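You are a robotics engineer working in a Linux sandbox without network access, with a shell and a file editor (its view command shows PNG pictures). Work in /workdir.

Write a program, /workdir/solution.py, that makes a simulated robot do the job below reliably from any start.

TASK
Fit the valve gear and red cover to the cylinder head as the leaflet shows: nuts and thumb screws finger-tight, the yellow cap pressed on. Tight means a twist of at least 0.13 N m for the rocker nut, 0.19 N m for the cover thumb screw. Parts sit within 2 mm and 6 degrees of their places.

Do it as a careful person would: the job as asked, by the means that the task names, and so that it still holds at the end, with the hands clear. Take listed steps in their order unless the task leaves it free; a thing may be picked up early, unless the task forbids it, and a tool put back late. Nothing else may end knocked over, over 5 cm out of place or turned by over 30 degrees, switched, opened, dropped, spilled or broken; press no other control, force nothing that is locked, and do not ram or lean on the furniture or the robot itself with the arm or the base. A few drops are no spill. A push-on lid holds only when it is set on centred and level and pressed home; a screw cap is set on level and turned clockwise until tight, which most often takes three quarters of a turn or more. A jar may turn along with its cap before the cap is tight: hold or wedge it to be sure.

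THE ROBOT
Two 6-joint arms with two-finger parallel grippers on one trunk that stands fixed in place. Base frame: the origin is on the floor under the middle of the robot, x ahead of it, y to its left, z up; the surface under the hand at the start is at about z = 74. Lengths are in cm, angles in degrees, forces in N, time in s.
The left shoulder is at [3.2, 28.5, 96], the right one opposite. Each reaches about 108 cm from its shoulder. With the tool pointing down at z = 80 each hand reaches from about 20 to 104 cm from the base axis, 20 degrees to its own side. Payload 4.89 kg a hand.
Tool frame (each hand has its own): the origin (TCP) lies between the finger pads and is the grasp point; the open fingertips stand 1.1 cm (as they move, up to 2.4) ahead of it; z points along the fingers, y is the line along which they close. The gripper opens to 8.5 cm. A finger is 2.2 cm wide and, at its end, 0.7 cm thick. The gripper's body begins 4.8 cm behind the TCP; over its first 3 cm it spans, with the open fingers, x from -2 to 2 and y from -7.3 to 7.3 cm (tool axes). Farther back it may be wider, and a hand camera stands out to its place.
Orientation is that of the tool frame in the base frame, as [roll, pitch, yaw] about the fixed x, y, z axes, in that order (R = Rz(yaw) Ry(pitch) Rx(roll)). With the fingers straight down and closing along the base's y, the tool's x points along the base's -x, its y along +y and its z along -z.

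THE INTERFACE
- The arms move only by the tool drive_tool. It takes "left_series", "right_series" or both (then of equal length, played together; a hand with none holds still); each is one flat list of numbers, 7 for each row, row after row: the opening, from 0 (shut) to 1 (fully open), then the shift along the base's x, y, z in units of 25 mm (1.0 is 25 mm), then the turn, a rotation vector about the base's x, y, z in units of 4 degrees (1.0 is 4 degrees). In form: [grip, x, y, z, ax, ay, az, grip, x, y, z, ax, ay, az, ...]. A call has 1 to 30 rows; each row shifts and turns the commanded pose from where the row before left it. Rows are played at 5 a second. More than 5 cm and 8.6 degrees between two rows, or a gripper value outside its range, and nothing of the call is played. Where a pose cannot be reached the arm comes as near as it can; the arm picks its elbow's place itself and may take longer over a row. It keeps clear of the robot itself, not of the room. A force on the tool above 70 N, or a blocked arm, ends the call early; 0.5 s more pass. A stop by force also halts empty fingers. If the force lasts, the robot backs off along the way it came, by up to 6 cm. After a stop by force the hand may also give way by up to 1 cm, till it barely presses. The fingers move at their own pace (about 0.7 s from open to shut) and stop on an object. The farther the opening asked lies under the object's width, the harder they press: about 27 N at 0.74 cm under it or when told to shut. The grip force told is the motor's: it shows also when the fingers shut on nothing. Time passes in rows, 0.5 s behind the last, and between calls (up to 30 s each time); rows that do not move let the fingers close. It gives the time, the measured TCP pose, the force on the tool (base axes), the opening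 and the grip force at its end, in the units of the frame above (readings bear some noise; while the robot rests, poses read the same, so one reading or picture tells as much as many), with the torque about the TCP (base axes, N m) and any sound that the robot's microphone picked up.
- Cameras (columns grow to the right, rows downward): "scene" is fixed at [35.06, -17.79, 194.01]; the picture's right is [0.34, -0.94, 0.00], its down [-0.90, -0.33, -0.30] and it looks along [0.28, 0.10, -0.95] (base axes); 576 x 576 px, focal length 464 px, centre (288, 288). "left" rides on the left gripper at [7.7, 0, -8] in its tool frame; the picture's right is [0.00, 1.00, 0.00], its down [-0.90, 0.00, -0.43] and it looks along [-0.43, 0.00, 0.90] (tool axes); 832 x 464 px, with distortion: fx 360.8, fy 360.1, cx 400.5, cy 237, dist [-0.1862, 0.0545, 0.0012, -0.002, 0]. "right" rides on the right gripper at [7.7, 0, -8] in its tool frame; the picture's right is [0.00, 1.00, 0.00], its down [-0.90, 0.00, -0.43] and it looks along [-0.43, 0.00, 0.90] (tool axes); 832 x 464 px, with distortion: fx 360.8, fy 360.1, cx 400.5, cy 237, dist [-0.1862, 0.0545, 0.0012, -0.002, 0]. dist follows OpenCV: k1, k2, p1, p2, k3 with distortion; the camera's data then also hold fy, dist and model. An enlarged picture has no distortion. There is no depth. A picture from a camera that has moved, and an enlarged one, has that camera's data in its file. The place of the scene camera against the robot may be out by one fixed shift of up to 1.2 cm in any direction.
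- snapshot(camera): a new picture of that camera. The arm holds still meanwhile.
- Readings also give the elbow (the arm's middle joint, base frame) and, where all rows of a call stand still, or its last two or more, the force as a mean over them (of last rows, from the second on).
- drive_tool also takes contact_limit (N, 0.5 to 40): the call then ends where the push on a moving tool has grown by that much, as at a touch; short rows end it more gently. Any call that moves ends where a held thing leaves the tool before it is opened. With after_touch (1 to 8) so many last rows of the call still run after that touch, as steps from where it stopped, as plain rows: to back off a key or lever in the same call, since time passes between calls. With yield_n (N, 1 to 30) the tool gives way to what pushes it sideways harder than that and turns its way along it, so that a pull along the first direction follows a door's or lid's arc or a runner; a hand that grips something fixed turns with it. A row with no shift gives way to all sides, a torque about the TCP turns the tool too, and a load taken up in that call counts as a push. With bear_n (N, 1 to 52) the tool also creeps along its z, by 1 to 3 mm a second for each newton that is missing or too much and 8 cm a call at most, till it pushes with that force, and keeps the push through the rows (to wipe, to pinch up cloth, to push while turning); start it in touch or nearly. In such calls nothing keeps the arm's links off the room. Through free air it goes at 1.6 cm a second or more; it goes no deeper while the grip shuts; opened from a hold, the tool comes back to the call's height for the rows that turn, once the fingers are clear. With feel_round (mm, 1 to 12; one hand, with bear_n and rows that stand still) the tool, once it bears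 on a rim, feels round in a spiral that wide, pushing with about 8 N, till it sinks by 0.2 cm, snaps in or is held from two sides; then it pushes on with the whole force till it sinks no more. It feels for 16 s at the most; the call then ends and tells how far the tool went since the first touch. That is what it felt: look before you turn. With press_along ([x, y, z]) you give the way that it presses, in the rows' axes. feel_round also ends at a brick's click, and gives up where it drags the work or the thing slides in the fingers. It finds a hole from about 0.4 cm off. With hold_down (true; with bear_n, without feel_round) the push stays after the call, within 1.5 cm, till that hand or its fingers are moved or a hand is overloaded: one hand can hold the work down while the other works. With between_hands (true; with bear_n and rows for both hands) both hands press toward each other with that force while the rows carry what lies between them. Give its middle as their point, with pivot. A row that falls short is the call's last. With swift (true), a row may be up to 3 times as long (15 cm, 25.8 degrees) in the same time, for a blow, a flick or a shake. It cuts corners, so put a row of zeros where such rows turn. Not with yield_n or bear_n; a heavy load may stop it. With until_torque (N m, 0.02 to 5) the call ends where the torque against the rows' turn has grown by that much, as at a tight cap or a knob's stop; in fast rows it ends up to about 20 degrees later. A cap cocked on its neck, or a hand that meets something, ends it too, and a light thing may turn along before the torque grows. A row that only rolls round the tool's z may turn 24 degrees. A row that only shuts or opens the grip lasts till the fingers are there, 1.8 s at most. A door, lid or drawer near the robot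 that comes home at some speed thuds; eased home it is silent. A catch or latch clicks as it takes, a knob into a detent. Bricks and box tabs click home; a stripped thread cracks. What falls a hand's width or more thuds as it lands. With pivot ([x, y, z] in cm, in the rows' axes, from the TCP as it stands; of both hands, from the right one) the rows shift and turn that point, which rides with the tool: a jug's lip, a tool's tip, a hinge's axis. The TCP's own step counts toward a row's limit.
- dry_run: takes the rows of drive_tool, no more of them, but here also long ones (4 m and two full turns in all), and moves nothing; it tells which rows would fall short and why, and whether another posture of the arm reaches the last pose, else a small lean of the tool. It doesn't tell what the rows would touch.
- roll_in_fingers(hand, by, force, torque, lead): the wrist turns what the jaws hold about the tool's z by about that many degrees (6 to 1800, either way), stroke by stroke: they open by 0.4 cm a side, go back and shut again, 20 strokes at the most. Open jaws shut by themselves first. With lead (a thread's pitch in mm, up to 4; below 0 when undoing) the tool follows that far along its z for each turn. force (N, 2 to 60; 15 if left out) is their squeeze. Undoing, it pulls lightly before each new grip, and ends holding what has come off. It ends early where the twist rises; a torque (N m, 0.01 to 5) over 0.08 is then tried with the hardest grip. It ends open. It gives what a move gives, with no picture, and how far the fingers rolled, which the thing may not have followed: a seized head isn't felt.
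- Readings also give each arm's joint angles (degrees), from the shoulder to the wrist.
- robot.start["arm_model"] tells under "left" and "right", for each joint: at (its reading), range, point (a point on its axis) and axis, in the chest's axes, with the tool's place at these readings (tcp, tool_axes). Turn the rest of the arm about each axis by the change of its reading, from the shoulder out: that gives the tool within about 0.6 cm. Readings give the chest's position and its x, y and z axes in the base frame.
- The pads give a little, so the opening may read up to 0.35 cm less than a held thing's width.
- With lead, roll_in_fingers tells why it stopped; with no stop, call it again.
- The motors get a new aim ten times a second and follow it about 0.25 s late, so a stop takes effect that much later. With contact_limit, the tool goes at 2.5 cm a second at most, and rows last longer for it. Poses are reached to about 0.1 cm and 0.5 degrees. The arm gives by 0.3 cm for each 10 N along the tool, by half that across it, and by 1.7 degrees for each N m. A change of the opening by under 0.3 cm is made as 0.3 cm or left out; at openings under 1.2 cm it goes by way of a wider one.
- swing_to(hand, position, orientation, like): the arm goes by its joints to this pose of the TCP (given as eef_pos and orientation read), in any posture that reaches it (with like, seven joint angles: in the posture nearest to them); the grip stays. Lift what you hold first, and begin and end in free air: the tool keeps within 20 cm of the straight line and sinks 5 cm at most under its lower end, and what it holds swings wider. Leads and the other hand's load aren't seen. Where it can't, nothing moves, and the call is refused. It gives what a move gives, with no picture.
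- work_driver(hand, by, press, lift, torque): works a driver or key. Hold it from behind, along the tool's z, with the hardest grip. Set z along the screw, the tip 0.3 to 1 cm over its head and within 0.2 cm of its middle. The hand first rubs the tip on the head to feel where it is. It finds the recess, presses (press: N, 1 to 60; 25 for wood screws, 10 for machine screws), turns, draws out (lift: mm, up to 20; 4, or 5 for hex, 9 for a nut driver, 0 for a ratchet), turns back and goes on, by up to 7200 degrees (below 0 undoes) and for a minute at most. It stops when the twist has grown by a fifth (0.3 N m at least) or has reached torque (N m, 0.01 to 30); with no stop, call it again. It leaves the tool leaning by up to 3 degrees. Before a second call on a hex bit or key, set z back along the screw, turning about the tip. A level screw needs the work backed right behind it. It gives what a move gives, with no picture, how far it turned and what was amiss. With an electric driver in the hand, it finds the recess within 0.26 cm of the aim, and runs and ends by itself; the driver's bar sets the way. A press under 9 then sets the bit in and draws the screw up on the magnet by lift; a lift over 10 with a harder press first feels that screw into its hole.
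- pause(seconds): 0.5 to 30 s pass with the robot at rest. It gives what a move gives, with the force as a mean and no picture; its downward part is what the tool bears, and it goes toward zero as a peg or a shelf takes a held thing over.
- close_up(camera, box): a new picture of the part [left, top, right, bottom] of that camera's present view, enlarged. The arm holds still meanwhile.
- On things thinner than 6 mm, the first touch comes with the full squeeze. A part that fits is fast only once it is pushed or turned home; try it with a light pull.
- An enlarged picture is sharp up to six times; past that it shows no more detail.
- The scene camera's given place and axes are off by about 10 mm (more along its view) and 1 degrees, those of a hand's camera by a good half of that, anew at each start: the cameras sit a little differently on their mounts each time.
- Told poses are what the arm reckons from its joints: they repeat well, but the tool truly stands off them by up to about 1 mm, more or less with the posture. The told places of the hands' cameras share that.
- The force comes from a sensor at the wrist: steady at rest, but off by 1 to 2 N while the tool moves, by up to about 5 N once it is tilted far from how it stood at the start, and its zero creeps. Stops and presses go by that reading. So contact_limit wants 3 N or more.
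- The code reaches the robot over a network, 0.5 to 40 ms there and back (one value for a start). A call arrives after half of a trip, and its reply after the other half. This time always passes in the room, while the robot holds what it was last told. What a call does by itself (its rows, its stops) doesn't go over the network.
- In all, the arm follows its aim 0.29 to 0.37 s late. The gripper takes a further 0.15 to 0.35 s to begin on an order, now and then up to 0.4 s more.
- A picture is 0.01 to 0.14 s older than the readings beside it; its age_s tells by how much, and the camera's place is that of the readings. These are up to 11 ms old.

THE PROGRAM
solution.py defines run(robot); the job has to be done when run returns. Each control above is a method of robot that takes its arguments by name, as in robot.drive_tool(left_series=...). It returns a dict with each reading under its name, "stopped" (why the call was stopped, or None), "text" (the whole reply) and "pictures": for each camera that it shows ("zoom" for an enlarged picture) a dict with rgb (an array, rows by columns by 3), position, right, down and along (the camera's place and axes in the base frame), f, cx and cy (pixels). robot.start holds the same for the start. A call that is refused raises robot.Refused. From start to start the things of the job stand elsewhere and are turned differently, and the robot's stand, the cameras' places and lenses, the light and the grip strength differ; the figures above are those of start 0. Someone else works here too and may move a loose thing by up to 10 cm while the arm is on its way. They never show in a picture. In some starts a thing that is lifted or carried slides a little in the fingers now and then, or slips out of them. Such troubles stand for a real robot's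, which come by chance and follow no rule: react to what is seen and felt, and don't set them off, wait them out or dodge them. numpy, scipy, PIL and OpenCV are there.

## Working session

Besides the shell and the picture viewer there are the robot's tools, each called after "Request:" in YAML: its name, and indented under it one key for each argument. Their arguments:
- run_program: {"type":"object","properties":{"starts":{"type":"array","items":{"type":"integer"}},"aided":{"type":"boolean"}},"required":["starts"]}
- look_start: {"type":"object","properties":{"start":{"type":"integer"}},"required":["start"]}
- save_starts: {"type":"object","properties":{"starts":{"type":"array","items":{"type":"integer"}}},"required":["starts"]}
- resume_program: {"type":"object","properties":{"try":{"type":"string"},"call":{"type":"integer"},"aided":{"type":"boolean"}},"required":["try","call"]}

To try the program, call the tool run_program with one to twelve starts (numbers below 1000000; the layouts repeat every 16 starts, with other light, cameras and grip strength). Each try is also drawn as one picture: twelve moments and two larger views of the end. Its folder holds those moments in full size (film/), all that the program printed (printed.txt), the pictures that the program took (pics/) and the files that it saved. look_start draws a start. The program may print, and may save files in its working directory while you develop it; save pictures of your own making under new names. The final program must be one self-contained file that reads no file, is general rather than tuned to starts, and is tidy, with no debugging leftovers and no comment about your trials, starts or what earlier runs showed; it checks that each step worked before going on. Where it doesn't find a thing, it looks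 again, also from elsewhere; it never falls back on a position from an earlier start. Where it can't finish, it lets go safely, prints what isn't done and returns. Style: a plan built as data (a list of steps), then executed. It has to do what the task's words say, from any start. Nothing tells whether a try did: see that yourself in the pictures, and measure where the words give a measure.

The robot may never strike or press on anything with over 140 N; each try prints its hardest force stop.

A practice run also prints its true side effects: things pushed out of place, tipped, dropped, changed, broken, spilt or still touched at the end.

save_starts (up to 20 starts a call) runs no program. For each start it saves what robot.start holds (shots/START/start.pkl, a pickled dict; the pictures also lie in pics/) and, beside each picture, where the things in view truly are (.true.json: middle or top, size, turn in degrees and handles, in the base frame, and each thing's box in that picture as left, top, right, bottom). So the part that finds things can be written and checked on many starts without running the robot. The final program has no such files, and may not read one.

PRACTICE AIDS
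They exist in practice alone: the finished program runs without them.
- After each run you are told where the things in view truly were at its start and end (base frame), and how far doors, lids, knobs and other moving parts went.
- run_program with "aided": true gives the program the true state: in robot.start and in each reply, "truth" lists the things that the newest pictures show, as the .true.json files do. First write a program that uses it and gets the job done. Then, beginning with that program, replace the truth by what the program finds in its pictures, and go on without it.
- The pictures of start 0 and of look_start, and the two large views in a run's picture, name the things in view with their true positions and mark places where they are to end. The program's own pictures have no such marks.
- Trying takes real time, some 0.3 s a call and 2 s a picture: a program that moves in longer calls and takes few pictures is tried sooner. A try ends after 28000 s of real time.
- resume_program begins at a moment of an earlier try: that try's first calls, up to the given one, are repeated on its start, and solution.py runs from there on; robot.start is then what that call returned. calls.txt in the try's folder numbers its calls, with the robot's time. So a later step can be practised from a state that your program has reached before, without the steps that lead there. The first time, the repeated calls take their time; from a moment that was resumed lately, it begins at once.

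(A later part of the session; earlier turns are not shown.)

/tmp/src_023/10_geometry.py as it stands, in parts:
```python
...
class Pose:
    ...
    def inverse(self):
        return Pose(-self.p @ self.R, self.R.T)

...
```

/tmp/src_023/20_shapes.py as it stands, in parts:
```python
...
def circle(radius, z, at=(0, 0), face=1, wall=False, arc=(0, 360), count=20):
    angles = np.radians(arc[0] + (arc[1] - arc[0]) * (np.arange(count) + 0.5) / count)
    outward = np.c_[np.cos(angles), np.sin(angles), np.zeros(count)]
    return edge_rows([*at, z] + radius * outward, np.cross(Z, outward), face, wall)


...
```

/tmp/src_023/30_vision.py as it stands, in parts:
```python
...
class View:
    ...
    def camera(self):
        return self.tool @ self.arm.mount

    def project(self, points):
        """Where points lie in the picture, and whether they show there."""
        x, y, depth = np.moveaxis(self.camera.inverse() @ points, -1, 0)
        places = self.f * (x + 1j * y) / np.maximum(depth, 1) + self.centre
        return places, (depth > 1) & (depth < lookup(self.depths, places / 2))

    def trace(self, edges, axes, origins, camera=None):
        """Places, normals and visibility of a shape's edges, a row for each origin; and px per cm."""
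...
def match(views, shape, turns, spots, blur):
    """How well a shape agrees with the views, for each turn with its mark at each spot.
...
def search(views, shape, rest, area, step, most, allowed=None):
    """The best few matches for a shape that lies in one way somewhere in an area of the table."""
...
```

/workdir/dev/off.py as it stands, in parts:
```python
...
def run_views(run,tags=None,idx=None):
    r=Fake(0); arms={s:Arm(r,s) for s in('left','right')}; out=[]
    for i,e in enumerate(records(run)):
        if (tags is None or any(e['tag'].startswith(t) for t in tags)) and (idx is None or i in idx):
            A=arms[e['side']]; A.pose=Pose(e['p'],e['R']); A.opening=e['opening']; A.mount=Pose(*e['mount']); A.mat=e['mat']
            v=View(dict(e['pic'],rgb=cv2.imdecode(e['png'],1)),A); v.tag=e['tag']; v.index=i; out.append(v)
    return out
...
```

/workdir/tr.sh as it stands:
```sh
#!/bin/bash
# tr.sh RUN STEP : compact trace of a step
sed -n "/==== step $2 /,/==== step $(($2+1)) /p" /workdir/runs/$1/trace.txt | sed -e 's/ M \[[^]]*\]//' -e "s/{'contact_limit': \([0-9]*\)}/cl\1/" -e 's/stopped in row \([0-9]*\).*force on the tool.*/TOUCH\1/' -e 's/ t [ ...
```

View /workdir/view/a.png

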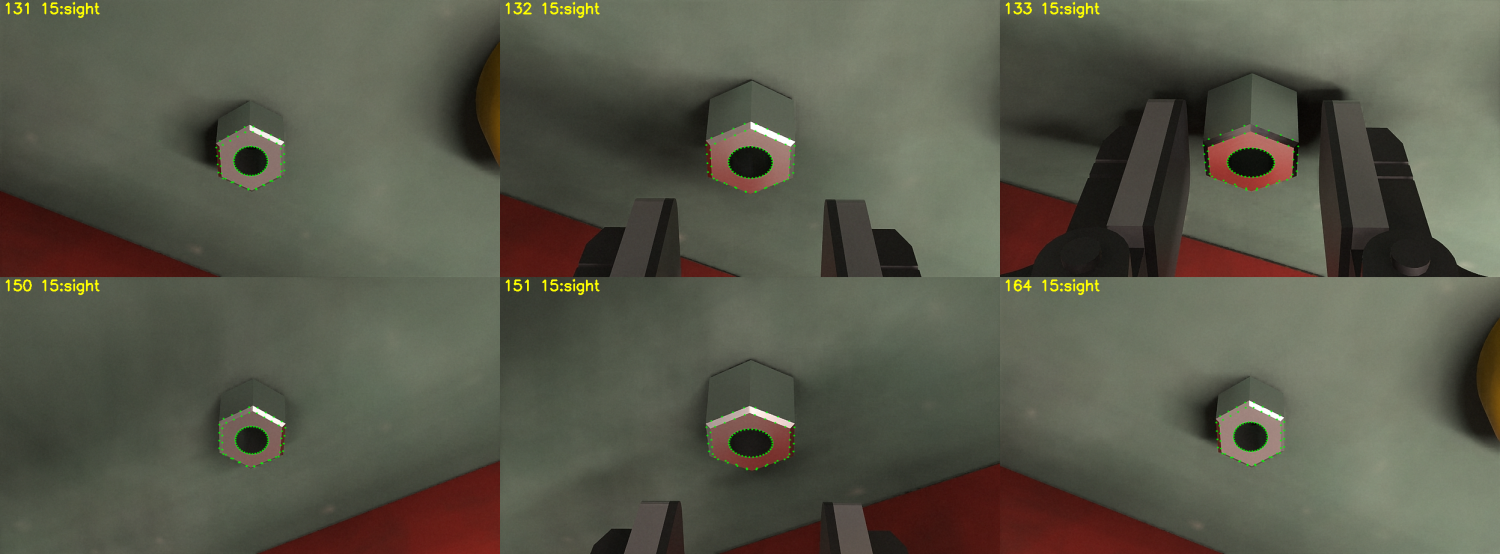

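```bash
cd /workdir; ./tr.sh 023_start51 19 | grep -av "view\|^ fit\|^ load" | sed -e 's/ F \[[^]]*\]//' | awk '{print} /stock/{exit}' | cut -c1-130 | head -22; grep -a "^      thumb" runs/023_start51/trace.txt | tr -s ' '; echo; grep -a "^      thumb" runs/023_start50/trace.txt | tr -s ' '; ./tr.sh 023_start50 20 | grep -av "view\|^ load" | sed -e 's/ F \[[^]]*\]//' | head -12 | cut -c1-130;  grep -a -B6 "passed its limit" runs/023_start50/trace.txt | cut -c1-190 | head -7
```

```text
==== step 19 thumb screw call 564
565 r 1 [0. 0. 0.] -> [56.96,-2.99,94.66] [-179.8,0.2,-119.6] w 3.63 
566 r 20 [-20.6 24.7 0. ] -> [36.42,21.69,94.66] [-179.9,-39.9,-47.4] w 3.63 
567 r 5 [ -0.1 0. -10. ] -> [36.36,21.65,87.32] [-179.9,-39.9,-47.4] w 3.63 
568 r 6 [0. 0. 6.] -> [36.39,21.65,93.34] [-179.9,-39.8,-47.4] w 3.63 
569 r 1 [0. 0. 0.] -> [36.38,21.66,93.33] [-179.9,-39.8,-47.4] w 8.51 
570 r 4 [0. 0. 5.2] -> [36.37,21.65,98.48] [-179.9,-39.8,-47.4] w 8.51 
571 r 29 [ 9.3 -27.7 0. ] -> [45.52,-6.11,98.49] [-179.7,-5.0,159.8] w 8.51 
572 r 3 [0.2 0. 0. ] -> [45.76,-6.07,98.5] [-179.7,-5.0,159.8] w 8.51 
574 r 17 [ 0.1 -26.2 0. ] -> [45.86,-32.41,98.52] [-179.9,-4.7,-160.1] w 8.51 
575 r 3 [0. 0.2 0. ] -> [45.95,-32.17,98.51] [-179.9,-4.7,-160.1] w 8.51 
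576 r 3 [-0.1 -0.1 0. ] -> [45.83,-32.27,98.53] [-179.9,-4.7,-160.1] w 8.51 
578 r 10 [ 19.7 -10.6 0. ] -> [65.5,-42.87,98.5] [-179.8,-9.8,-140.0] w 8.51 
580 r 22 [-1.6 23.3 0. ] -> [63.88,-19.6,98.55] [-179.8,-15.0,119.7] w 8.51 
581 r 3 [ 0. 0. -0.4] -> [63.87,-19.58,98.09] [-179.8,-15.0,119.7] w 8.51 
583 r 3 [0. 0. 3.2] -> [63.87,-19.61,101.3] [-179.8,-15.0,119.8] w 8.51 
584 r 11 [14.6 14. 0. ] -> [78.45,-5.56,101.29] [-179.8,-12.8,149.9] w 8.51 
586 r 3 [0. 0. 0.2] -> [78.48,-5.61,101.48] [-179.8,-12.8,149.9] w 8.51 
587 r 16 [ 2.1 -20.2 0. ] -> [80.58,-25.71,101.53] [-179.7,-7.6,-149.9] w 8.51 
588 r 3 [ 0. -0.1 -0.1] -> [80.54,-25.86,101.43] [-179.7,-7.6,-149.9] w 8.51 
590 r 3 [0. 0. 3.3] -> [80.54,-25.85,104.73] [-179.7,-7.6,-149.9] w 8.51 
591 r 9 [4.9 5.7 0. ] -> [85.49,-20.16,104.76] [180.0,4.2,179.8] w 8.51 
 thumb screw [44.89 30.32 75.44] [ 0.88 -0.46 0.13] 0.94 
 thumb screw [37.1 20.94 75.41] [-0.68 0.74 -0.06] 0.80
 thumb screw [44.89 30.3 75.44] [ 0.87 -0.47 0.15] 1.06
 thumb screw [108.78 5.31 79.58] [ 0.77 -0.16 0.62] 0.68
 thumb screw [63.7 -4.36 82.58] [0.04 0.27 0.96] 0.64

 thumb screw [71.59 20.91 75.44] [ 0.92 -0.37 0.14] 0.97 
 thumb screw [49.05 6.87 75.47] [-0.99 -0.11 0.12] 0.96 
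 thumb screw [65.89 30.05 75.45] [ 0.99 -0.02 0.15] 1.06 
 thumb screw [ 82.35 -70.03 75.45] [0.04 0.99 0.13] 0.84
 thumb screw [70.01 16.19 75.44] [-0.3 0.94 0.14] 0.83
 thumb screw [ 82.31 -70.47 75.45] [0.03 0.99 0.14] 0.66
 thumb screw [ 82.4 -69.97 75.44] [0.05 0.99 0.13] 0.80
 thumb screw [70.01 16.23 75.44] [-0.3 0.94 0.14] 0.75
 thumb screw [ 82.42 -70.4 75.44] [0.04 0.99 0.14] 0.65
 thumb screw [70.01 16.19 75.44] [-0.31 0.94 0.14] 0.73
 thumb screw [70.01 16.22 75.44] [-0.3 0.95 0.14] 0.79
==== step 20 thumb screw call 691
692 r 1 [0. 0. 0.] -> [66.94,-7.57,95.26] [-180.0,-0.2,-141.2] w 1.52 
693 r 30 [ 15.3 -65.8 0. ] -> [82.33,-73.35,95.23] [179.8,16.0,-92.6] w 1.52 
694 r 3 [-0.1 0. 0. ] -> [82.23,-73.38,95.25] [179.8,16.0,-92.5] w 1.52 
695 r 5 [ 0. 0. -10.3] -> [82.39,-73.39,86.26] [-178.8,15.8,-92.1] w 1.65 
696 r 6 [0. 0. 6.] -> [82.25,-73.38,91.0] [-179.9,16.1,-92.4] w 1.52 
697 l 1 [0. 0. 0.] -> [42.02,56.03,110.08] [-179.8,0.0,-179.7] w 8.51 
698 r 5 [ 0. 0. 13.] -> [82.24,-73.39,104.0] [-179.9,16.0,-92.4] w 1.52 
699 r 4 [-2.8 1.2 6. ] -> [79.5,-72.21,110.03] [-179.9,16.0,-92.4] w 1.52 
700 r 23 [-37.5 16.2 0. ] -> [41.86,-55.98,109.99] [179.7,-0.2,-180.0] w 1.52 
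701 r 3 [0.1 0. 0. ] -> [41.99,-56.02,109.97] [179.7,-0.2,-180.0] w 1.52 
702 l 19 [ 8.2 -45.1 0. ] -> [50.17,10.92,110.07] [179.9,-14.9,179.9] w 8.51 
```

View /workdir/runs/023_start51/film.png

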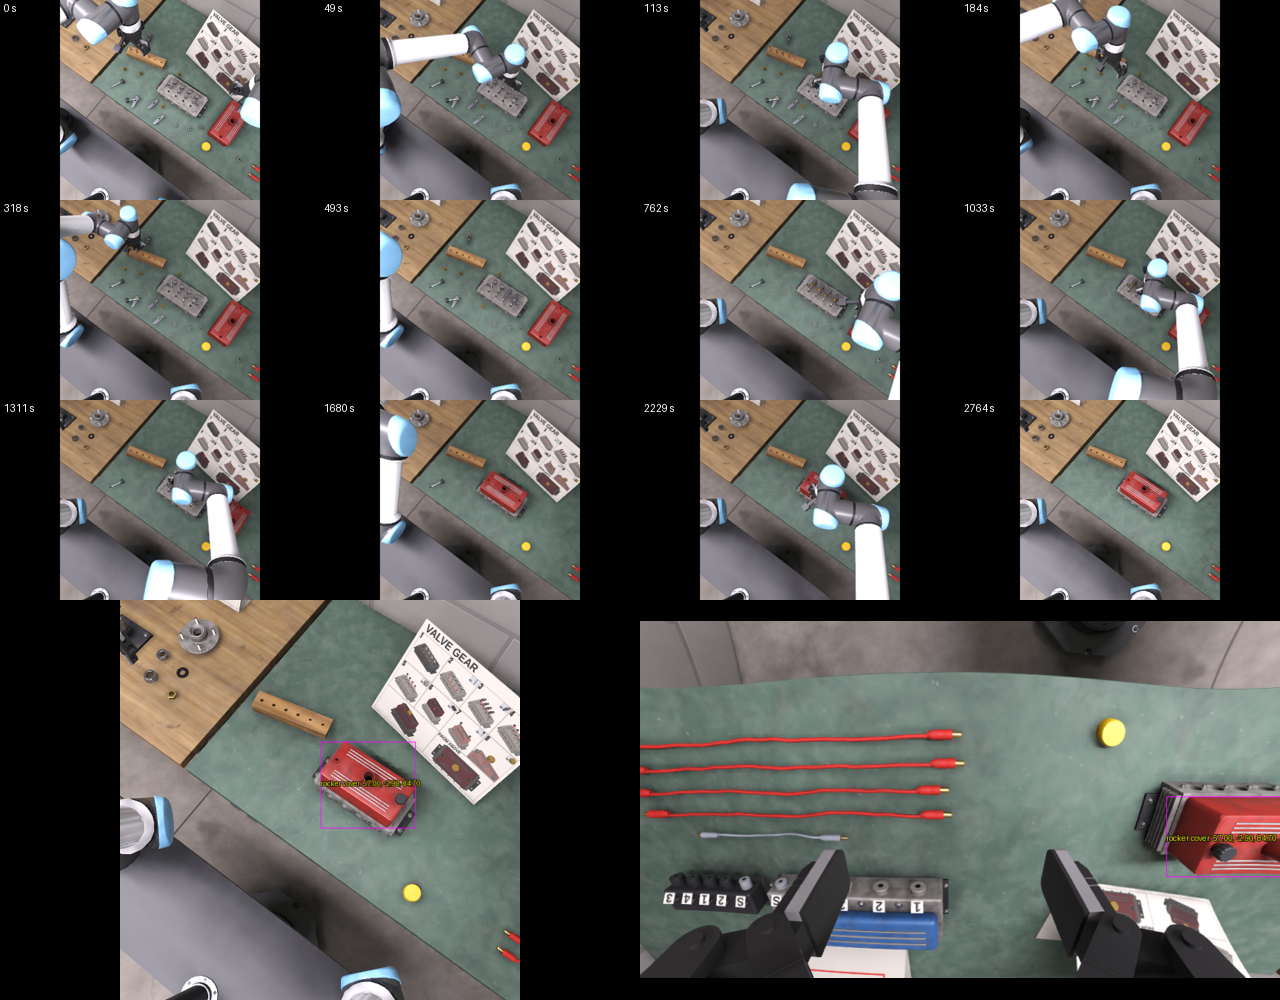

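```bash
cd /workdir; for s in 4 5 6 7; do ./tr.sh 023_start51 $s | grep -a -A1 "view.*sight$" | grep -av "^--" | head -2 | tr '\n' ' '; echo; done; ./tr.sh 023_start51 7 | grep -av "view\|^ load" | cut -c1-150 | head -22; cd dev; python v.py 023_start51 86-91 raw c3
```

```text
 view 68 sight  fit rocker [39.56 -0.23 74. ] yaw 165.1 axis [0. 0. 1.] moved [-0.01 0.01 0. ] edges 0.91 
 view 74 sight  fit rocker [44.91 7.57 74. ] yaw 168.0 axis [0. 0. 1.] moved [ 0.01 -0.02 0. ] edges 0.90 
 view 80 sight  fit rocker [77.4 35.21 74. ] yaw -162.0 axis [0. 0. 1.] moved [-0.02 -0.01 0. ] edges 0.78 
 view 86 sight  fit rocker [40.16 17.04 74. ] yaw -166.7 axis [0. 0. 1.] moved [-0.01 -0.01 0. ] edges 0.78 
==== step 7 rocker call 312
313 l 1 [0. 0. 0.] -> [56.59,-0.65,89.81] [179.6,-0.2,0.3] F [-0.4,0.3,0.0] w 4.71 
314 l 30 [-16.5 17.7 0. ] -> [40.02,16.96,89.83] [-179.8,-0.3,168.3] F [-0.5,0.0,0.1] w 4.71 
315 l 3 [0.1 0.1 0. ] -> [40.17,17.07,89.83] [-179.8,-0.3,168.3] F [-0.3,-0.2,0.6] w 4.71 
316 l 4 [-0.1 0. -5.2] -> [40.07,17.09,84.64] [-179.9,0.1,168.3] F [0.0,-0.1,0.7] w 4.71 
 fit rocker [40.16 17.04 74. ] yaw -166.7 axis [0. 0. 1.] moved [-0.01 -0.01 0. ] edges 0.78
318 l 14 [ 0.1 0. -5.5] cl8 -> [40.11,17.06,79.12] [-179.9,0.1,168.3] F [-0.1,-0.2,0.9] w 4.71 
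 fit rocker [40.13 17.03 74. ] yaw -166.6 axis [0. 0. 1.] moved [ 0.07 -0.01 0. ] edges 0.82
320 l 9 [ 0. 0. -2.5] cl5 -> [40.12,17.08,76.62] [-179.9,0.1,168.3] F [-0.4,0.1,0.4] w 4.71 
321 l 1 [0. 0. 0.] -> [40.12,17.07,76.64] [-179.9,0.1,168.3] F [-0.7,0.0,0.6] w 4.71 
 fit rocker [40.14 17.04 74. ] yaw -166.5 axis [0. 0. 1.] moved [0. 0.01 0. ] edges 0.84
323 l 1 [0. 0. 0.] -> [40.12,17.07,76.64] [-179.9,0.1,168.3] F [-0.7,0.2,0.6] w 2.37 
324 l 3 [0. 0. 4.] -> [40.18,17.07,80.61] [-179.9,0.1,168.3] F [-0.1,0.0,-0.8] w 2.37 
325 l 3 [0. 0. 2.] -> [40.14,17.06,82.6] [-179.9,0.1,168.3] F [-0.6,0.0,-0.5] w 2.37 
326 l 7 [ 0.4 -9.3 0. ] -> [40.6,7.77,82.6] [-179.9,-0.1,149.9] F [-0.3,0.4,-0.8] w 2.37 heard: thud
327 l 3 [-0.1 -0.1 0. ] -> [40.43,7.67,82.56] [-179.9,-0.1,149.9] F [0.0,0.0,-0.6] w 2.37 
328 l 4 [ 0.1 0. -3.1] -> [40.53,7.69,79.5] [-179.9,-0.1,149.9] F [-0.5,0.0,-0.3] w 2.37 
 fit rocker [40.55 7.69 76.86] yaw 160.1 axis [0. 0. 1.] moved [0.01 0.01 0. ] edges 0.70
330 l 20 [ 0. 0. -4.] cl5 -> [40.6,7.64,76.66] [-179.9,-0.1,149.9] F [-0.3,0.0,-0.2] w 2.37 TOUCH16
331 l 1 [0. 0. 0.] -> [40.6,7.64,76.66] [-179.9,-0.1,149.9] F [-0.3,0.0,0.3] w 3.29 
332 l 6 [0. 0. 5.] -> [40.59,7.66,81.66] [-179.9,-0.1,149.9] F [-0.4,0.3,0.2] w 3.29 
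333 r 1 [0. 0. 0.] -> [42.02,-56.02,109.96] [179.9,-0.1,179.9] F [1.6,-0.3,0.2] w 3.31 
```

View /workdir/view/a.png

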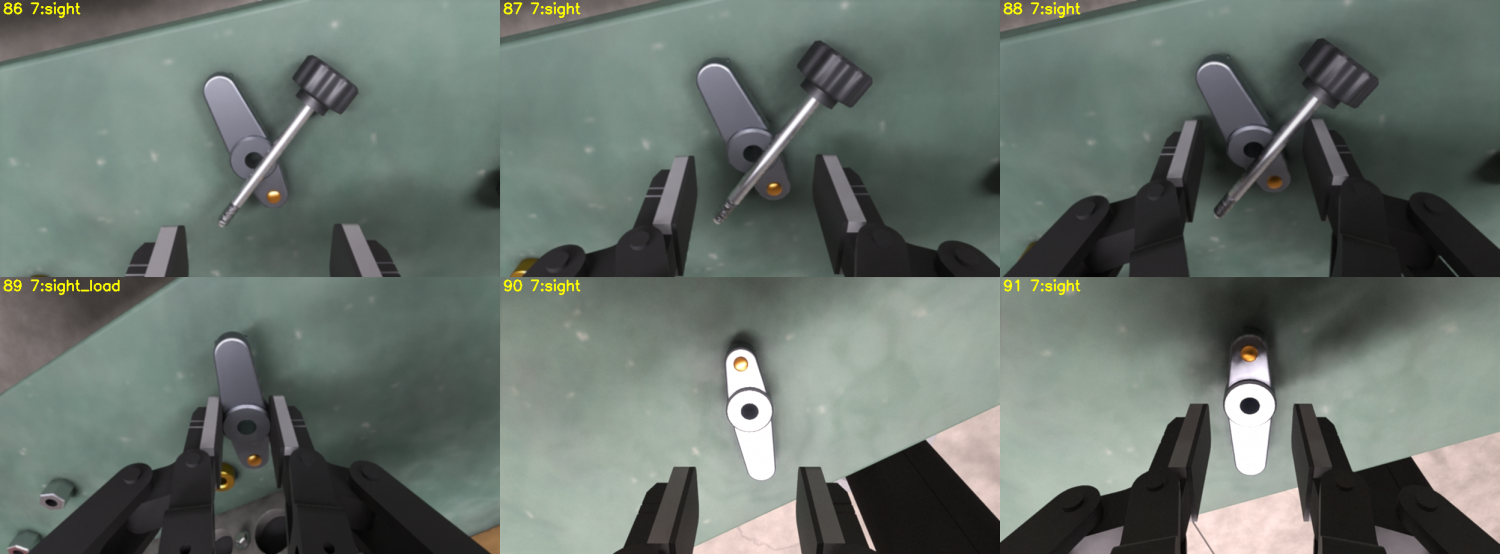

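```bash
cd /workdir; ./tr.sh 023_start50 19 | grep -av "view\|^ load" | sed -e 's/ F \[[^]]*\]//' | awk '{print} /left the tool/{exit}' | tail -6 | cut -c1-150; grep -a -B4 "force on the tool passed\|passed" runs/023_start50/trace.txt | cut -c1-200 | head -6; grep -an "view.*survey" runs/023_start50/trace.txt | awk '{print $3}' | tr '\n' ' ' | cut -c1-200; ls runs/023_start50/film | tr '\n' ' '
```

```text
578 l 1 [0. 0. 0.] -> [47.89,6.72,76.81] [-179.9,-38.2,5.7] w 3.61 
 fit thumb screw [57.49 7.68 74.07] yaw -174.2 axis [-0.98 -0.1 0.16] moved [-0. -0.02 0. ] edges 0.64
 fit thumb screw [57.48 7.68 73.98] yaw -174.4 axis [-0.98 -0.1 0.17] moved [-0. -0. -0.09] edges 0.67
580 l 1 [0. 0. 0.] -> [47.89,6.72,76.82] [-179.9,-38.2,5.7] w 2.73 
581 l 3 [0. 0. 4.] -> [47.9,6.75,80.8] [-179.9,-38.2,5.7] w 2.73 
582 l 9 [ 0. 0. 20.] -> [47.92,6.75,100.83] [-179.8,-38.2,5.7] w 0.0 stopped in row 9 (left hand): the held thing left the tool; heard: thud
796 drive l 13 [-44.2  13.1   0. ]  -> [41.91, 55.95, 109.96] [-179.9, -0.1, -179.8] F [1.3, -0.1, -1.6] M [0.02, 0.17, 0.02] w 8.51  t 2244.2
797 drive l 3 [0.1 0.  0. ]  -> [42.03, 56.0, 109.93] [-179.9, -0.2, -179.8] F [0.9, 0.1, -1.7] M [-0.02, 0.12, 0.02] w 8.51  t 2245.5
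798 drive r 23 [ 37.5 -16.7   0. ]  -> [79.58, -72.77, 110.02] [179.9, 15.9, -91.7] F [0.0, 0.1, -1.4] M [0.04, 0.01, -0.02] w 1.47  t 2250.8
799 drive r 4 [ 2.6 -1.  -6.1]  -> [82.19, -73.72, 103.86] [179.9, 15.9, -91.7] F [-0.2, 0.6, -0.6] M [-0.05, -0.03, -0.04] w 1.47  t 2252.3
800 drive r 7 [  0.   -0.1 -18.9]  -> [82.15, -73.83, 86.33] [179.9, 16.0, -91.7] F [-2.7, -0.3, 0.6] M [0.08, -0.08, -0.02] w 1.43 stopped in row 7 (right hand): the force on the tool passed  stops s
--
27 28 29 30 31 32 33 34 35 36 37 38 152 153 154 155 156 157 158 159 160 161 162 163 164 165 166 167 176 177 178 179 180 181 182 183 184 185 186 187 188 189 190 191 192 193 194 195 196 197 198 199 200 
00_0s.png 01_54s.png 02_123s.png 03_200s.png 04_349s.png 05_538s.png 06_881s.png 07_1137s.png 08_1504s.png 09_1905s.png 10_2484s.png 11_3018s.png 
```

View /workdir/runs/023_start50/film.png

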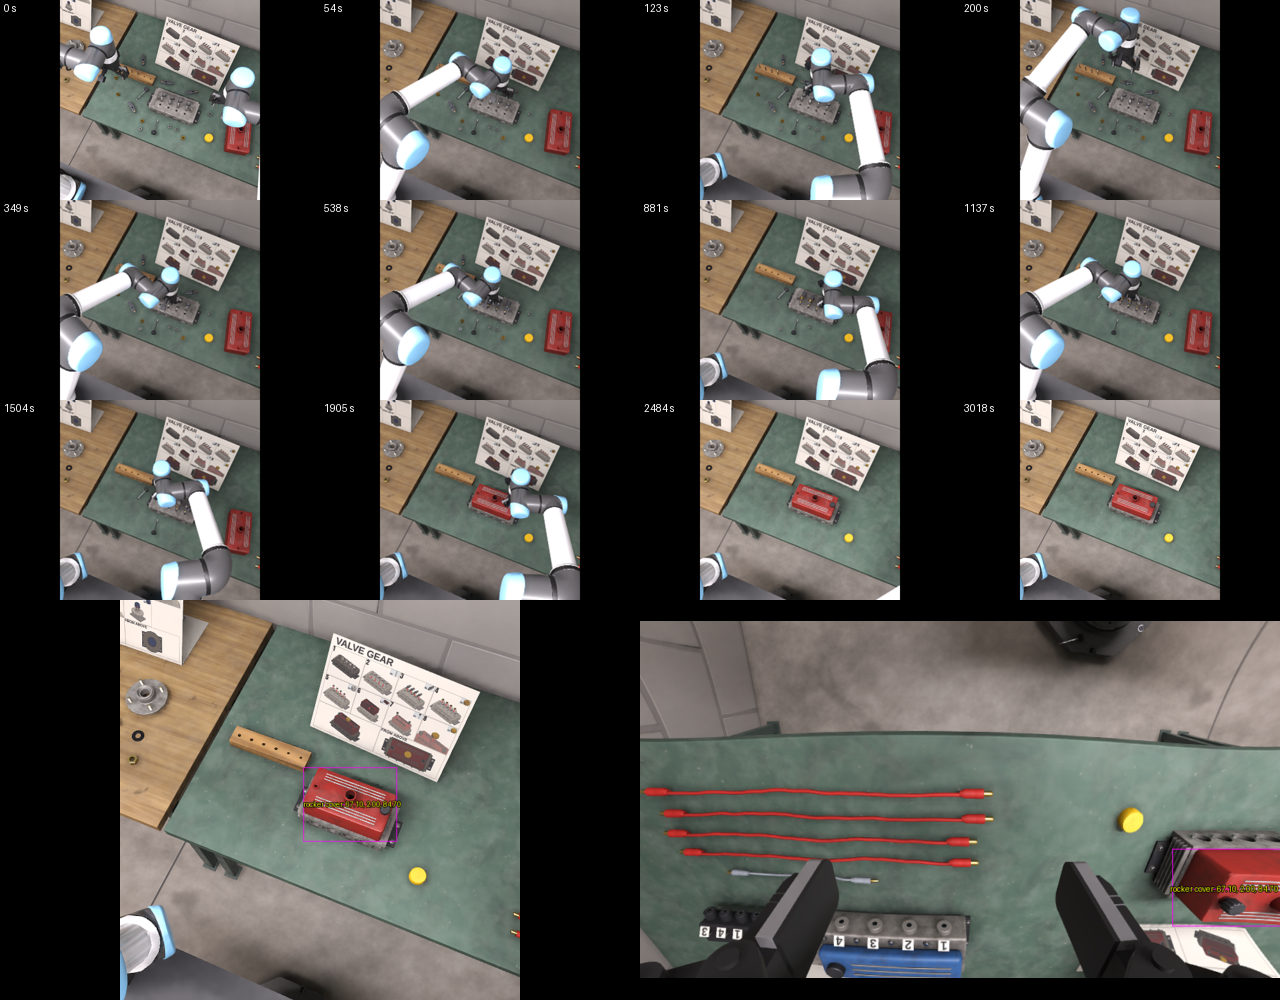

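```bash
cd /workdir; cat > dev/slips.py <<'E'
import re,glob,sys,numpy as np
for d in sorted(glob.glob('/workdir/runs/%s*/trace.txt'%sys.argv[1])):
    t0=None; tot=0; dist=0; n=0; step=''
    for l in open(d):
        if l.startswith('===='): step=l.split('step')[1].split('call')[0].strip()
        m=re.match(r'(\d+) (\w+) (\w) (\d+) .*-> (\[[^]]*\]).* w ([\d.]+) .*t ([\d.]+)$',l.strip())
        if not m: continue
        c,kind,side,rows,p,w,t=m.groups(); p=np.array(eval(p)); w=float(w); t=float(t)
        if t0 is None and re.search(r' 3 \[0\. 0\. 4\.\]',l) and w>.3 and prev_rows=='1': t0=pt; path=0; p0=pp; n+=1; w0=w
        if t0 is not None:
            path+=np.linalg.norm(p-pp)
            if 'left the tool' in l or w<.3: print(d.split('/')[3],step,'carry',n,'after %.1fs %.0fcm'%(t-t0,path),'from',p0.round(),'at',p.round(),'thud' in l); t0=None
            elif w>w0+.5 or kind=='roll_': tot+=t-t0; dist+=path; t0=None
        prev_rows=rows; pt=t; pp=p
    print('   ',d.split('/')[3],n,'carries %.0fs %.0fcm'%(tot,dist))
E
python dev/slips.py 023; for r in 49 53 59; do grep -a -A40 "   truth" runs/023_start$r/trace.txt | grep -a "name" | grep -a -i "nut\|rocker arm" | tail -7 | grep -a "74.8\|75.2" | tail -1; done
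```

```text
    023_start49 15 carries 432s 658cm
023_start50 19 thumb screw carry 19 after 3.4s 24cm from [48.  7. 77.] at [ 48.   7. 101.] True
    023_start50 20 carries 579s 849cm
    023_start51 19 carries 585s 880cm
    023_start52 23 carries 856s 1293cm
    023_start53 15 carries 458s 756cm
    023_start54 15 carries 458s 676cm
023_start55 6 rocker carry 1 after 282.1s 1623cm from [ 42. -56. 110.] at [79. 29. 81.] False
023_start55 16 thumb screw carry 14 after 2.5s 12cm from [73. -2. 77.] at [73. -2. 89.] False
023_start55 20 thumb screw carry 16 after 6.2s 34cm from [52. 23. 77.] at [54. 12. 99.] True
    023_start55 18 carries 716s 1844cm
    023_start56 9 carries 1224s 4959cm
023_start59 6 rocker carry 7 after 6.5s 27cm from [65. 19. 77.] at [69.  6. 90.] False
    023_start59 9 carries 143s 411cm
    023_start60 15 carries 435s 743cm
    023_start61 21 carries 606s 1083cm
    023_start62 21 carries 659s 1067cm
      {'name': 'rocker nut', 'centre': [42.0, -26.7, 74.8], 'size': [1.7, 2.0, 1.4]} 
      {'name': 'rocker nut', 'centre': [66.2, -2.9, 74.8], 'size': [1.7, 2.0, 1.4]} 
      {'name': 'rocker arm', 'centre': [56.0, 9.9, 75.2], 'size': [2.4, 7.6, 1.5]} 
```

```bash
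cd /workdir; for r in 49:15 53:13 55:6 59:6; do echo == $r; ./tr.sh 023_start${r%:*} ${r#*:} | grep -av "view\|^ load\|^ fit" | sed -e 's/ F \[[^]]*\]//' | awk '{print} /left the tool| w 0.0/{exit}' | tail -5 | cut -c1-140; done; grep -a -A40 "   truth" runs/023_start55/trace.txt | grep -a "rocker arm" | sed -n 5,8p;  grep -a "^      thumb" runs/023_start55/trace.txt | tr -s ' ' | tr '\n' ';'
```

```text
== 49:15
479 r 3 [0. 0.1 0. ] -> [41.97,-26.33,79.1] [-179.9,-0.2,-159.4] w 2.6 
480 r 9 [ 0. 0. -2.5] cl5 -> [42.02,-26.35,76.58] [-179.9,-0.2,-159.4] w 2.6 
481 r 1 [0. 0. 0.] -> [42.03,-26.34,76.59] [-179.9,-0.2,-159.4] w 2.6 
483 r 1 [0. 0. 0.] -> [42.03,-26.35,76.59] [-179.9,-0.2,-159.4] w 1.72 
484 r 3 [0. 0. 4.] -> [41.96,-26.36,80.54] [-179.8,-0.1,-159.4] w 0.0 stopped in row 3 (right hand): the held thing left the tool;
== 53:13
464 l 13 [ 0. 0. -5.5] cl8 -> [68.31,-4.11,79.15] [-180.0,0.1,6.5] w 2.75 
466 l 9 [ 0. 0. -2.5] cl5 -> [68.34,-4.12,76.55] [-180.0,0.1,6.5] w 2.75 
467 l 1 [0. 0. 0.] -> [68.34,-4.13,76.57] [-180.0,0.1,6.5] w 2.75 
469 l 1 [0. 0. 0.] -> [68.35,-4.13,76.57] [-180.0,0.1,6.5] w 1.71 
470 l 3 [0. 0. 4.] -> [68.35,-4.12,80.62] [-180.0,0.1,6.5] w 0.0 stopped in row 3 (left hand): the held thing left the tool; 
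== 55:6
304 l 9 [ 0. 0. -2.5] cl5 -> [79.08,29.51,76.53] [-179.6,-0.2,110.9] w 3.28 
305 l 1 [0. 0. 0.] -> [79.09,29.51,76.55] [-179.7,-0.2,110.9] w 3.28 
307 l 1 [0. 0. 0.] -> [79.09,29.51,76.55] [-179.6,-0.2,111.4] w 2.39 
308 l 3 [0. 0. 4.] -> [79.08,29.46,80.52] [-179.7,-0.2,111.4] w 2.16 
309 l 6 [0. 0. 9.3] -> [79.06,29.45,81.1] [-179.7,-0.2,111.4] w 0.0 stopped in row 1 (left hand): the held thing left the tool; 
== 59:6
276 r 1 [0. 0. 0.] -> [65.09,19.26,76.63] [179.8,0.0,-49.5] w 3.32 
278 r 1 [0. 0. 0.] -> [65.09,19.26,76.63] [179.8,0.0,-49.0] w 2.39 
279 r 3 [0. 0. 4.] -> [65.1,19.22,80.61] [179.8,0.0,-49.0] w 2.39 
280 r 6 [0. 0. 9.2] -> [65.1,19.26,89.85] [179.8,0.0,-49.0] w 2.39 
281 r 24 [ 6.5 -19.9 0. ] -> [69.45,6.23,89.76] [179.7,0.3,-135.1] w 0.0 stopped in row 15 (right hand): the held thing left the tool
      {'name': 'rocker arm', 'centre': [77.4, 27.8, 74.7], 'size': [2.4, 7.6, 1.5]} 
      {'name': 'rocker arm', 'centre': [81.5, 19.6, 74.7], 'size': [2.4, 7.6, 1.5]} 
      {'name': 'rocker arm', 'centre': [57.2, -10.4, 83.0], 'size': [2.4, 7.6, 1.5]} 
      {'name': 'rocker arm', 'centre': [57.2, -15.2, 83.0], 'size': [2.4, 7.6, 1.5]} 
 thumb screw [66.72 -9.08 75.42] [0.07 0.99 0.16] 0.99 ; thumb screw [73.38 -2.37 75.46] [0.93 0.33 0.15] 0.90; thumb screw [66.72 -9.08 75.44] [0.07 0.99 0.14] 1.02 ; thumb screw [73.38 -2.35 75.44] [0.93 0.34 0.13] 1.00 ; thumb screw [ 56.01 -32.1 75.41] [0.02 0.99 0.17] 1.17 ; thumb screw [74.8 0.96 75.44] [-0.26 -0.96 0.13] 1.03; thumb screw [56.02 17.33 75.4 ] [ 0.15 -0.98 0.16] 1.07;
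```

```bash
cd /workdir/dev; export OMP_NUM_THREADS=1 OPENBLAS_NUM_THREADS=1; cat > crop.py <<'E'
from v import *
def crop(v,p,cm,px=250,things=()):
    (u,),(ok,)=v.project(np.array([p],float)); d=(v.camera.inverse()@np.array(p))[2]; h=cm/2*v.f/d
    if not ok: return None
    k=px/(2*h); M=np.array([[k,0,px/2-k*u.real],[0,k,px/2-k*u.imag]])
    im=cv2.warpAffine(np.ascontiguousarray(v.rgb[:,:,::-1]),M,(px,px),flags=cv2.INTER_CUBIC)
    for t in things:
        q,n,vis,_=v.trace(t.shape.edges,t.pose.R,t.pose.p[None])
        for z in q[vis]: cv2.circle(im,(int((k*(z.real-u.real)+px/2)*16),int((k*(z.imag-u.imag)+px/2)*16)),12,(0,255,0),-1,cv2.LINE_AA,4)
    cv2.putText(im,str(v.index),(3,14),0,.5,(0,255,255),1); return im
def tile(ims,cols,path='/workdir/view/a.png'):
    ims=[i for i in ims if i is not None]; ims+=[ims[0]*0]*(-len(ims)%cols)
    cv2.imwrite(path,np.vstack([np.hstack(ims[k:k+cols]) for k in range(0,len(ims),cols)]))
E
cat > q.py <<'E'
from crop import *
ims=[]
for run,p,rng,cm in (('023_start49',(42,-26.7,74.8),range(136,166),5),('023_start53',(66.2,-2.9,74.8),range(127,168),5),('023_start59',(56,9.9,75.2),range(81,122),10)):
    c=[crop(v,p,cm,200) for v in run_views(run,idx=rng) if v.tag.endswith('survey')]
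    c=[i for i in c if i is not None][:7]; ims+=c+[c[0]*0]*(7-len(c))
tile(ims,7)
E
python q.py; ls /workdir/start0/pics /workdir/view | head -40
```

```text
/workdir/start0/pics:
000_left.json
000_left.png
000_right.json
000_right.png
000_scene.json
000_scene.png

/workdir/view:
a.png
b.png
c.png
d.png
e.png
m0.png
m1.png
m2.png
m3.png
things0.pkl
things1.pkl
things10.pkl
things12.pkl
things13.pkl
things14.pkl
things15.pkl
things2.pkl
things3.pkl
things4.pkl
things5.pkl
things7.pkl
things8.pkl
things9.pkl
```

View /workdir/view/a.png

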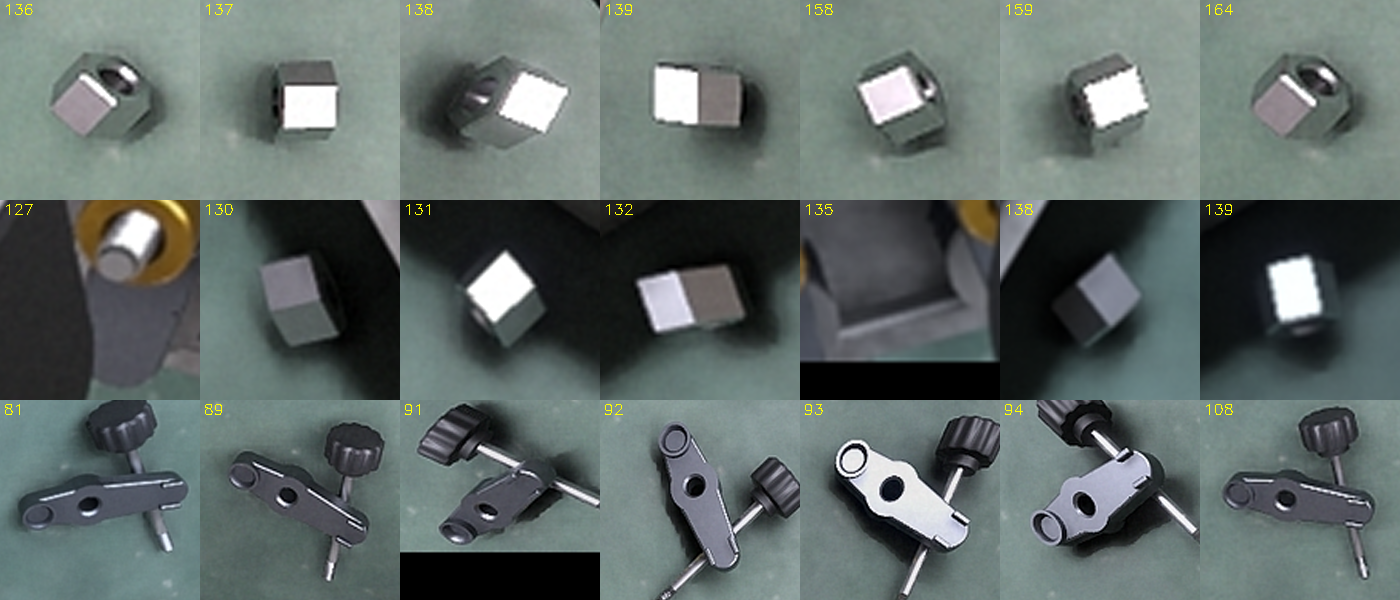

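```bash
cd /workdir; ./tr.sh 023_start52 14 | grep -av "view" | sed -n '11,27p' | cut -c1-150; ./tr.sh 023_start52 21 | grep -av "view" | sed -n '14,30p' | cut -c1-150; cd dev; python v.py 023_start52 147 148 149 173 236 237 c3
```

```text
524 r 1 [0. 0. 0.] -> [49.27,-25.15,76.6] [179.8,0.0,158.7] F [0.9,0.2,-0.2] w 2.58 
 fit nut [ 49.33 -25.11 74. ] yaw 8.2 axis [0. 0. 1.] moved [-0.01 0.02 0. ] edges 0.83
526 r 1 [0. 0. 0.] -> [49.27,-25.15,76.6] [179.8,0.0,158.7] F [1.1,-0.1,-0.1] w 1.67 
527 r 3 [0. 0. 4.] -> [49.3,-25.16,80.56] [179.8,0.0,158.7] F [1.2,-0.2,-0.3] w 1.67 
528 r 6 [ 0. 0. 11.3] -> [49.3,-25.16,91.92] [179.8,0.0,158.7] F [0.1,-0.1,-0.6] w 1.67 
529 r 16 [12.3 34.5 -0.1] -> [61.59,9.33,91.77] [179.8,0.1,-149.9] F [0.8,-0.7,0.2] w 1.67 
530 r 3 [ 0. 0.1 -1.9] -> [61.57,9.43,89.87] [179.8,0.1,-149.9] F [0.7,-0.3,-0.3] w 1.67 
 fit nut [61.16 9.19 87.25] yaw 60.1 axis [ 0. -0. 1.] moved [-0.02 -0.02 -0.02] edges 0.18
 load [ 0.48 -0.01 1.82] shift [ 0.53 -0.01 0.02] turn [-0. 0. -0.]
 fit cylinder head [62.05 7.01 79.78] yaw 0.1 axis [0. 0. 1.] moved [-0.02 -0. 0. ] edges 0.49
533 r 3 [0.5 0.2 0. ] -> [62.14,9.61,89.83] [179.8,0.1,-149.9] F [0.3,0.4,0.3] w 1.67 
534 r 3 [-0.1 0. 0. ] -> [62.05,9.58,89.86] [179.8,0.0,-149.9] F [0.3,0.3,0.4] w 1.67 
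535 r 3 [0. 0.1 0. ] -> [62.02,9.67,89.85] [179.8,0.0,-149.9] F [0.9,-0.4,0.2] w 1.67 
 fit nut [61.6 9.42 87.23] yaw 60.1 axis [ 0. -0. 1.] moved [-0. -0. -0.] edges 0.16
 load [ 0.48 -0.01 1.82] shift [ 0. -0. 0.] turn [-0. 0. 0.]
 fit cylinder head [62.07 6.98 79.78] yaw 0.1 axis [0. 0. 1.] moved [ 0.02 -0.02 0. ] edges 0.45
538 r 13 [ 0. 0. -2.4] cl5 -> [62.01,9.67,89.04] [179.8,0.0,-149.9] F [0.3,-0.6,1.3] w 1.67 TOUCH7
900 r 1 [0. 0. 0.] -> [48.89,-11.64,76.43] [180.0,-0.3,-165.1] F [0.5,0.2,-0.2] w 4.59 
901 r 3 [0. 0. 4.] -> [48.89,-11.63,80.4] [180.0,-0.4,-165.1] F [-0.3,1.1,-1.4] w 4.59 
902 r 7 [ 0. 0. 13.2] -> [48.88,-11.64,93.61] [180.0,-0.3,-165.1] F [0.3,0.5,-2.0] w 4.59 
903 r 10 [13.1 18.5 0. ] -> [61.99,6.86,93.62] [-179.8,-0.1,-150.0] F [0.3,0.8,-1.9] w 4.59 
 fit cap [62.18 6.91 91.18] yaw 15.0 axis [0. 0. 1.] moved [ 0.01 -0.05 -0.01] edges 0.76
 load [-0.19 -0.05 1.34] shift [-0.19 -0.05 0.01] turn [0. 0.1 0. ]
 fit cover [62.06 6.99 79.78] yaw 0.0 axis [0. 0. 1.] moved [0.12 0.09 0. ] edges 0.70
906 r 3 [-0.1 0.1 0. ] -> [61.97,6.92,93.59] [-179.8,-0.1,-150.0] F [0.0,0.1,-1.3] w 4.59 
907 r 3 [-0.1 0. 0. ] -> [61.86,6.92,93.61] [-179.8,-0.1,-150.0] F [0.8,0.8,-1.7] w 4.59 
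908 r 17 [ 0. 0. -3.3] cl5 -> [61.98,6.96,91.31] [-179.8,0.1,-150.0] F [3.8,2.2,-1.9] w 4.59 TOUCH15
909 r 5 [0. 0. 0.] {'bear_n': 8,'press_along': [0.0,0.0,-1.0],'feel_round': 3} -> [62.07,6.99,90.5] [-179.8,-0.4,-150.3] F [-0.8,-1.6,-0.5] w 4.59 sto
910 r 6 [0. 0. 0.9] -> [62.14,7.14,91.48] [-179.8,-0.2,-150.3] F [-0.1,-0.2,0.9] w 4.59 heard: pop
911 r 7 [ 0. 0. -1.2] cl5 -> [62.11,7.09,91.39] [-179.8,-0.2,-150.3] F [0.7,-0.1,-1.3] w 4.59 TOUCH4
912 r 7 [0. 0. 2.2] -> [62.13,7.1,93.58] [-179.8,-0.2,-150.3] F [0.8,1.1,-2.4] w 4.59 
913 r 3 [-0.3 -0.2 0. ] -> [61.86,6.94,93.62] [179.9,-0.1,-150.0] F [1.1,0.9,-2.0] w 4.59 
 fit cap [62.07 6.98 91.19] yaw 15.0 axis [0. 0. 1.] moved [ 0.02 -0.02 0.01] edges 0.73
 load [-0.21 -0.07 1.33] shift [-0.01 -0.03 -0.01] turn [0. 0.1 0. ]
```

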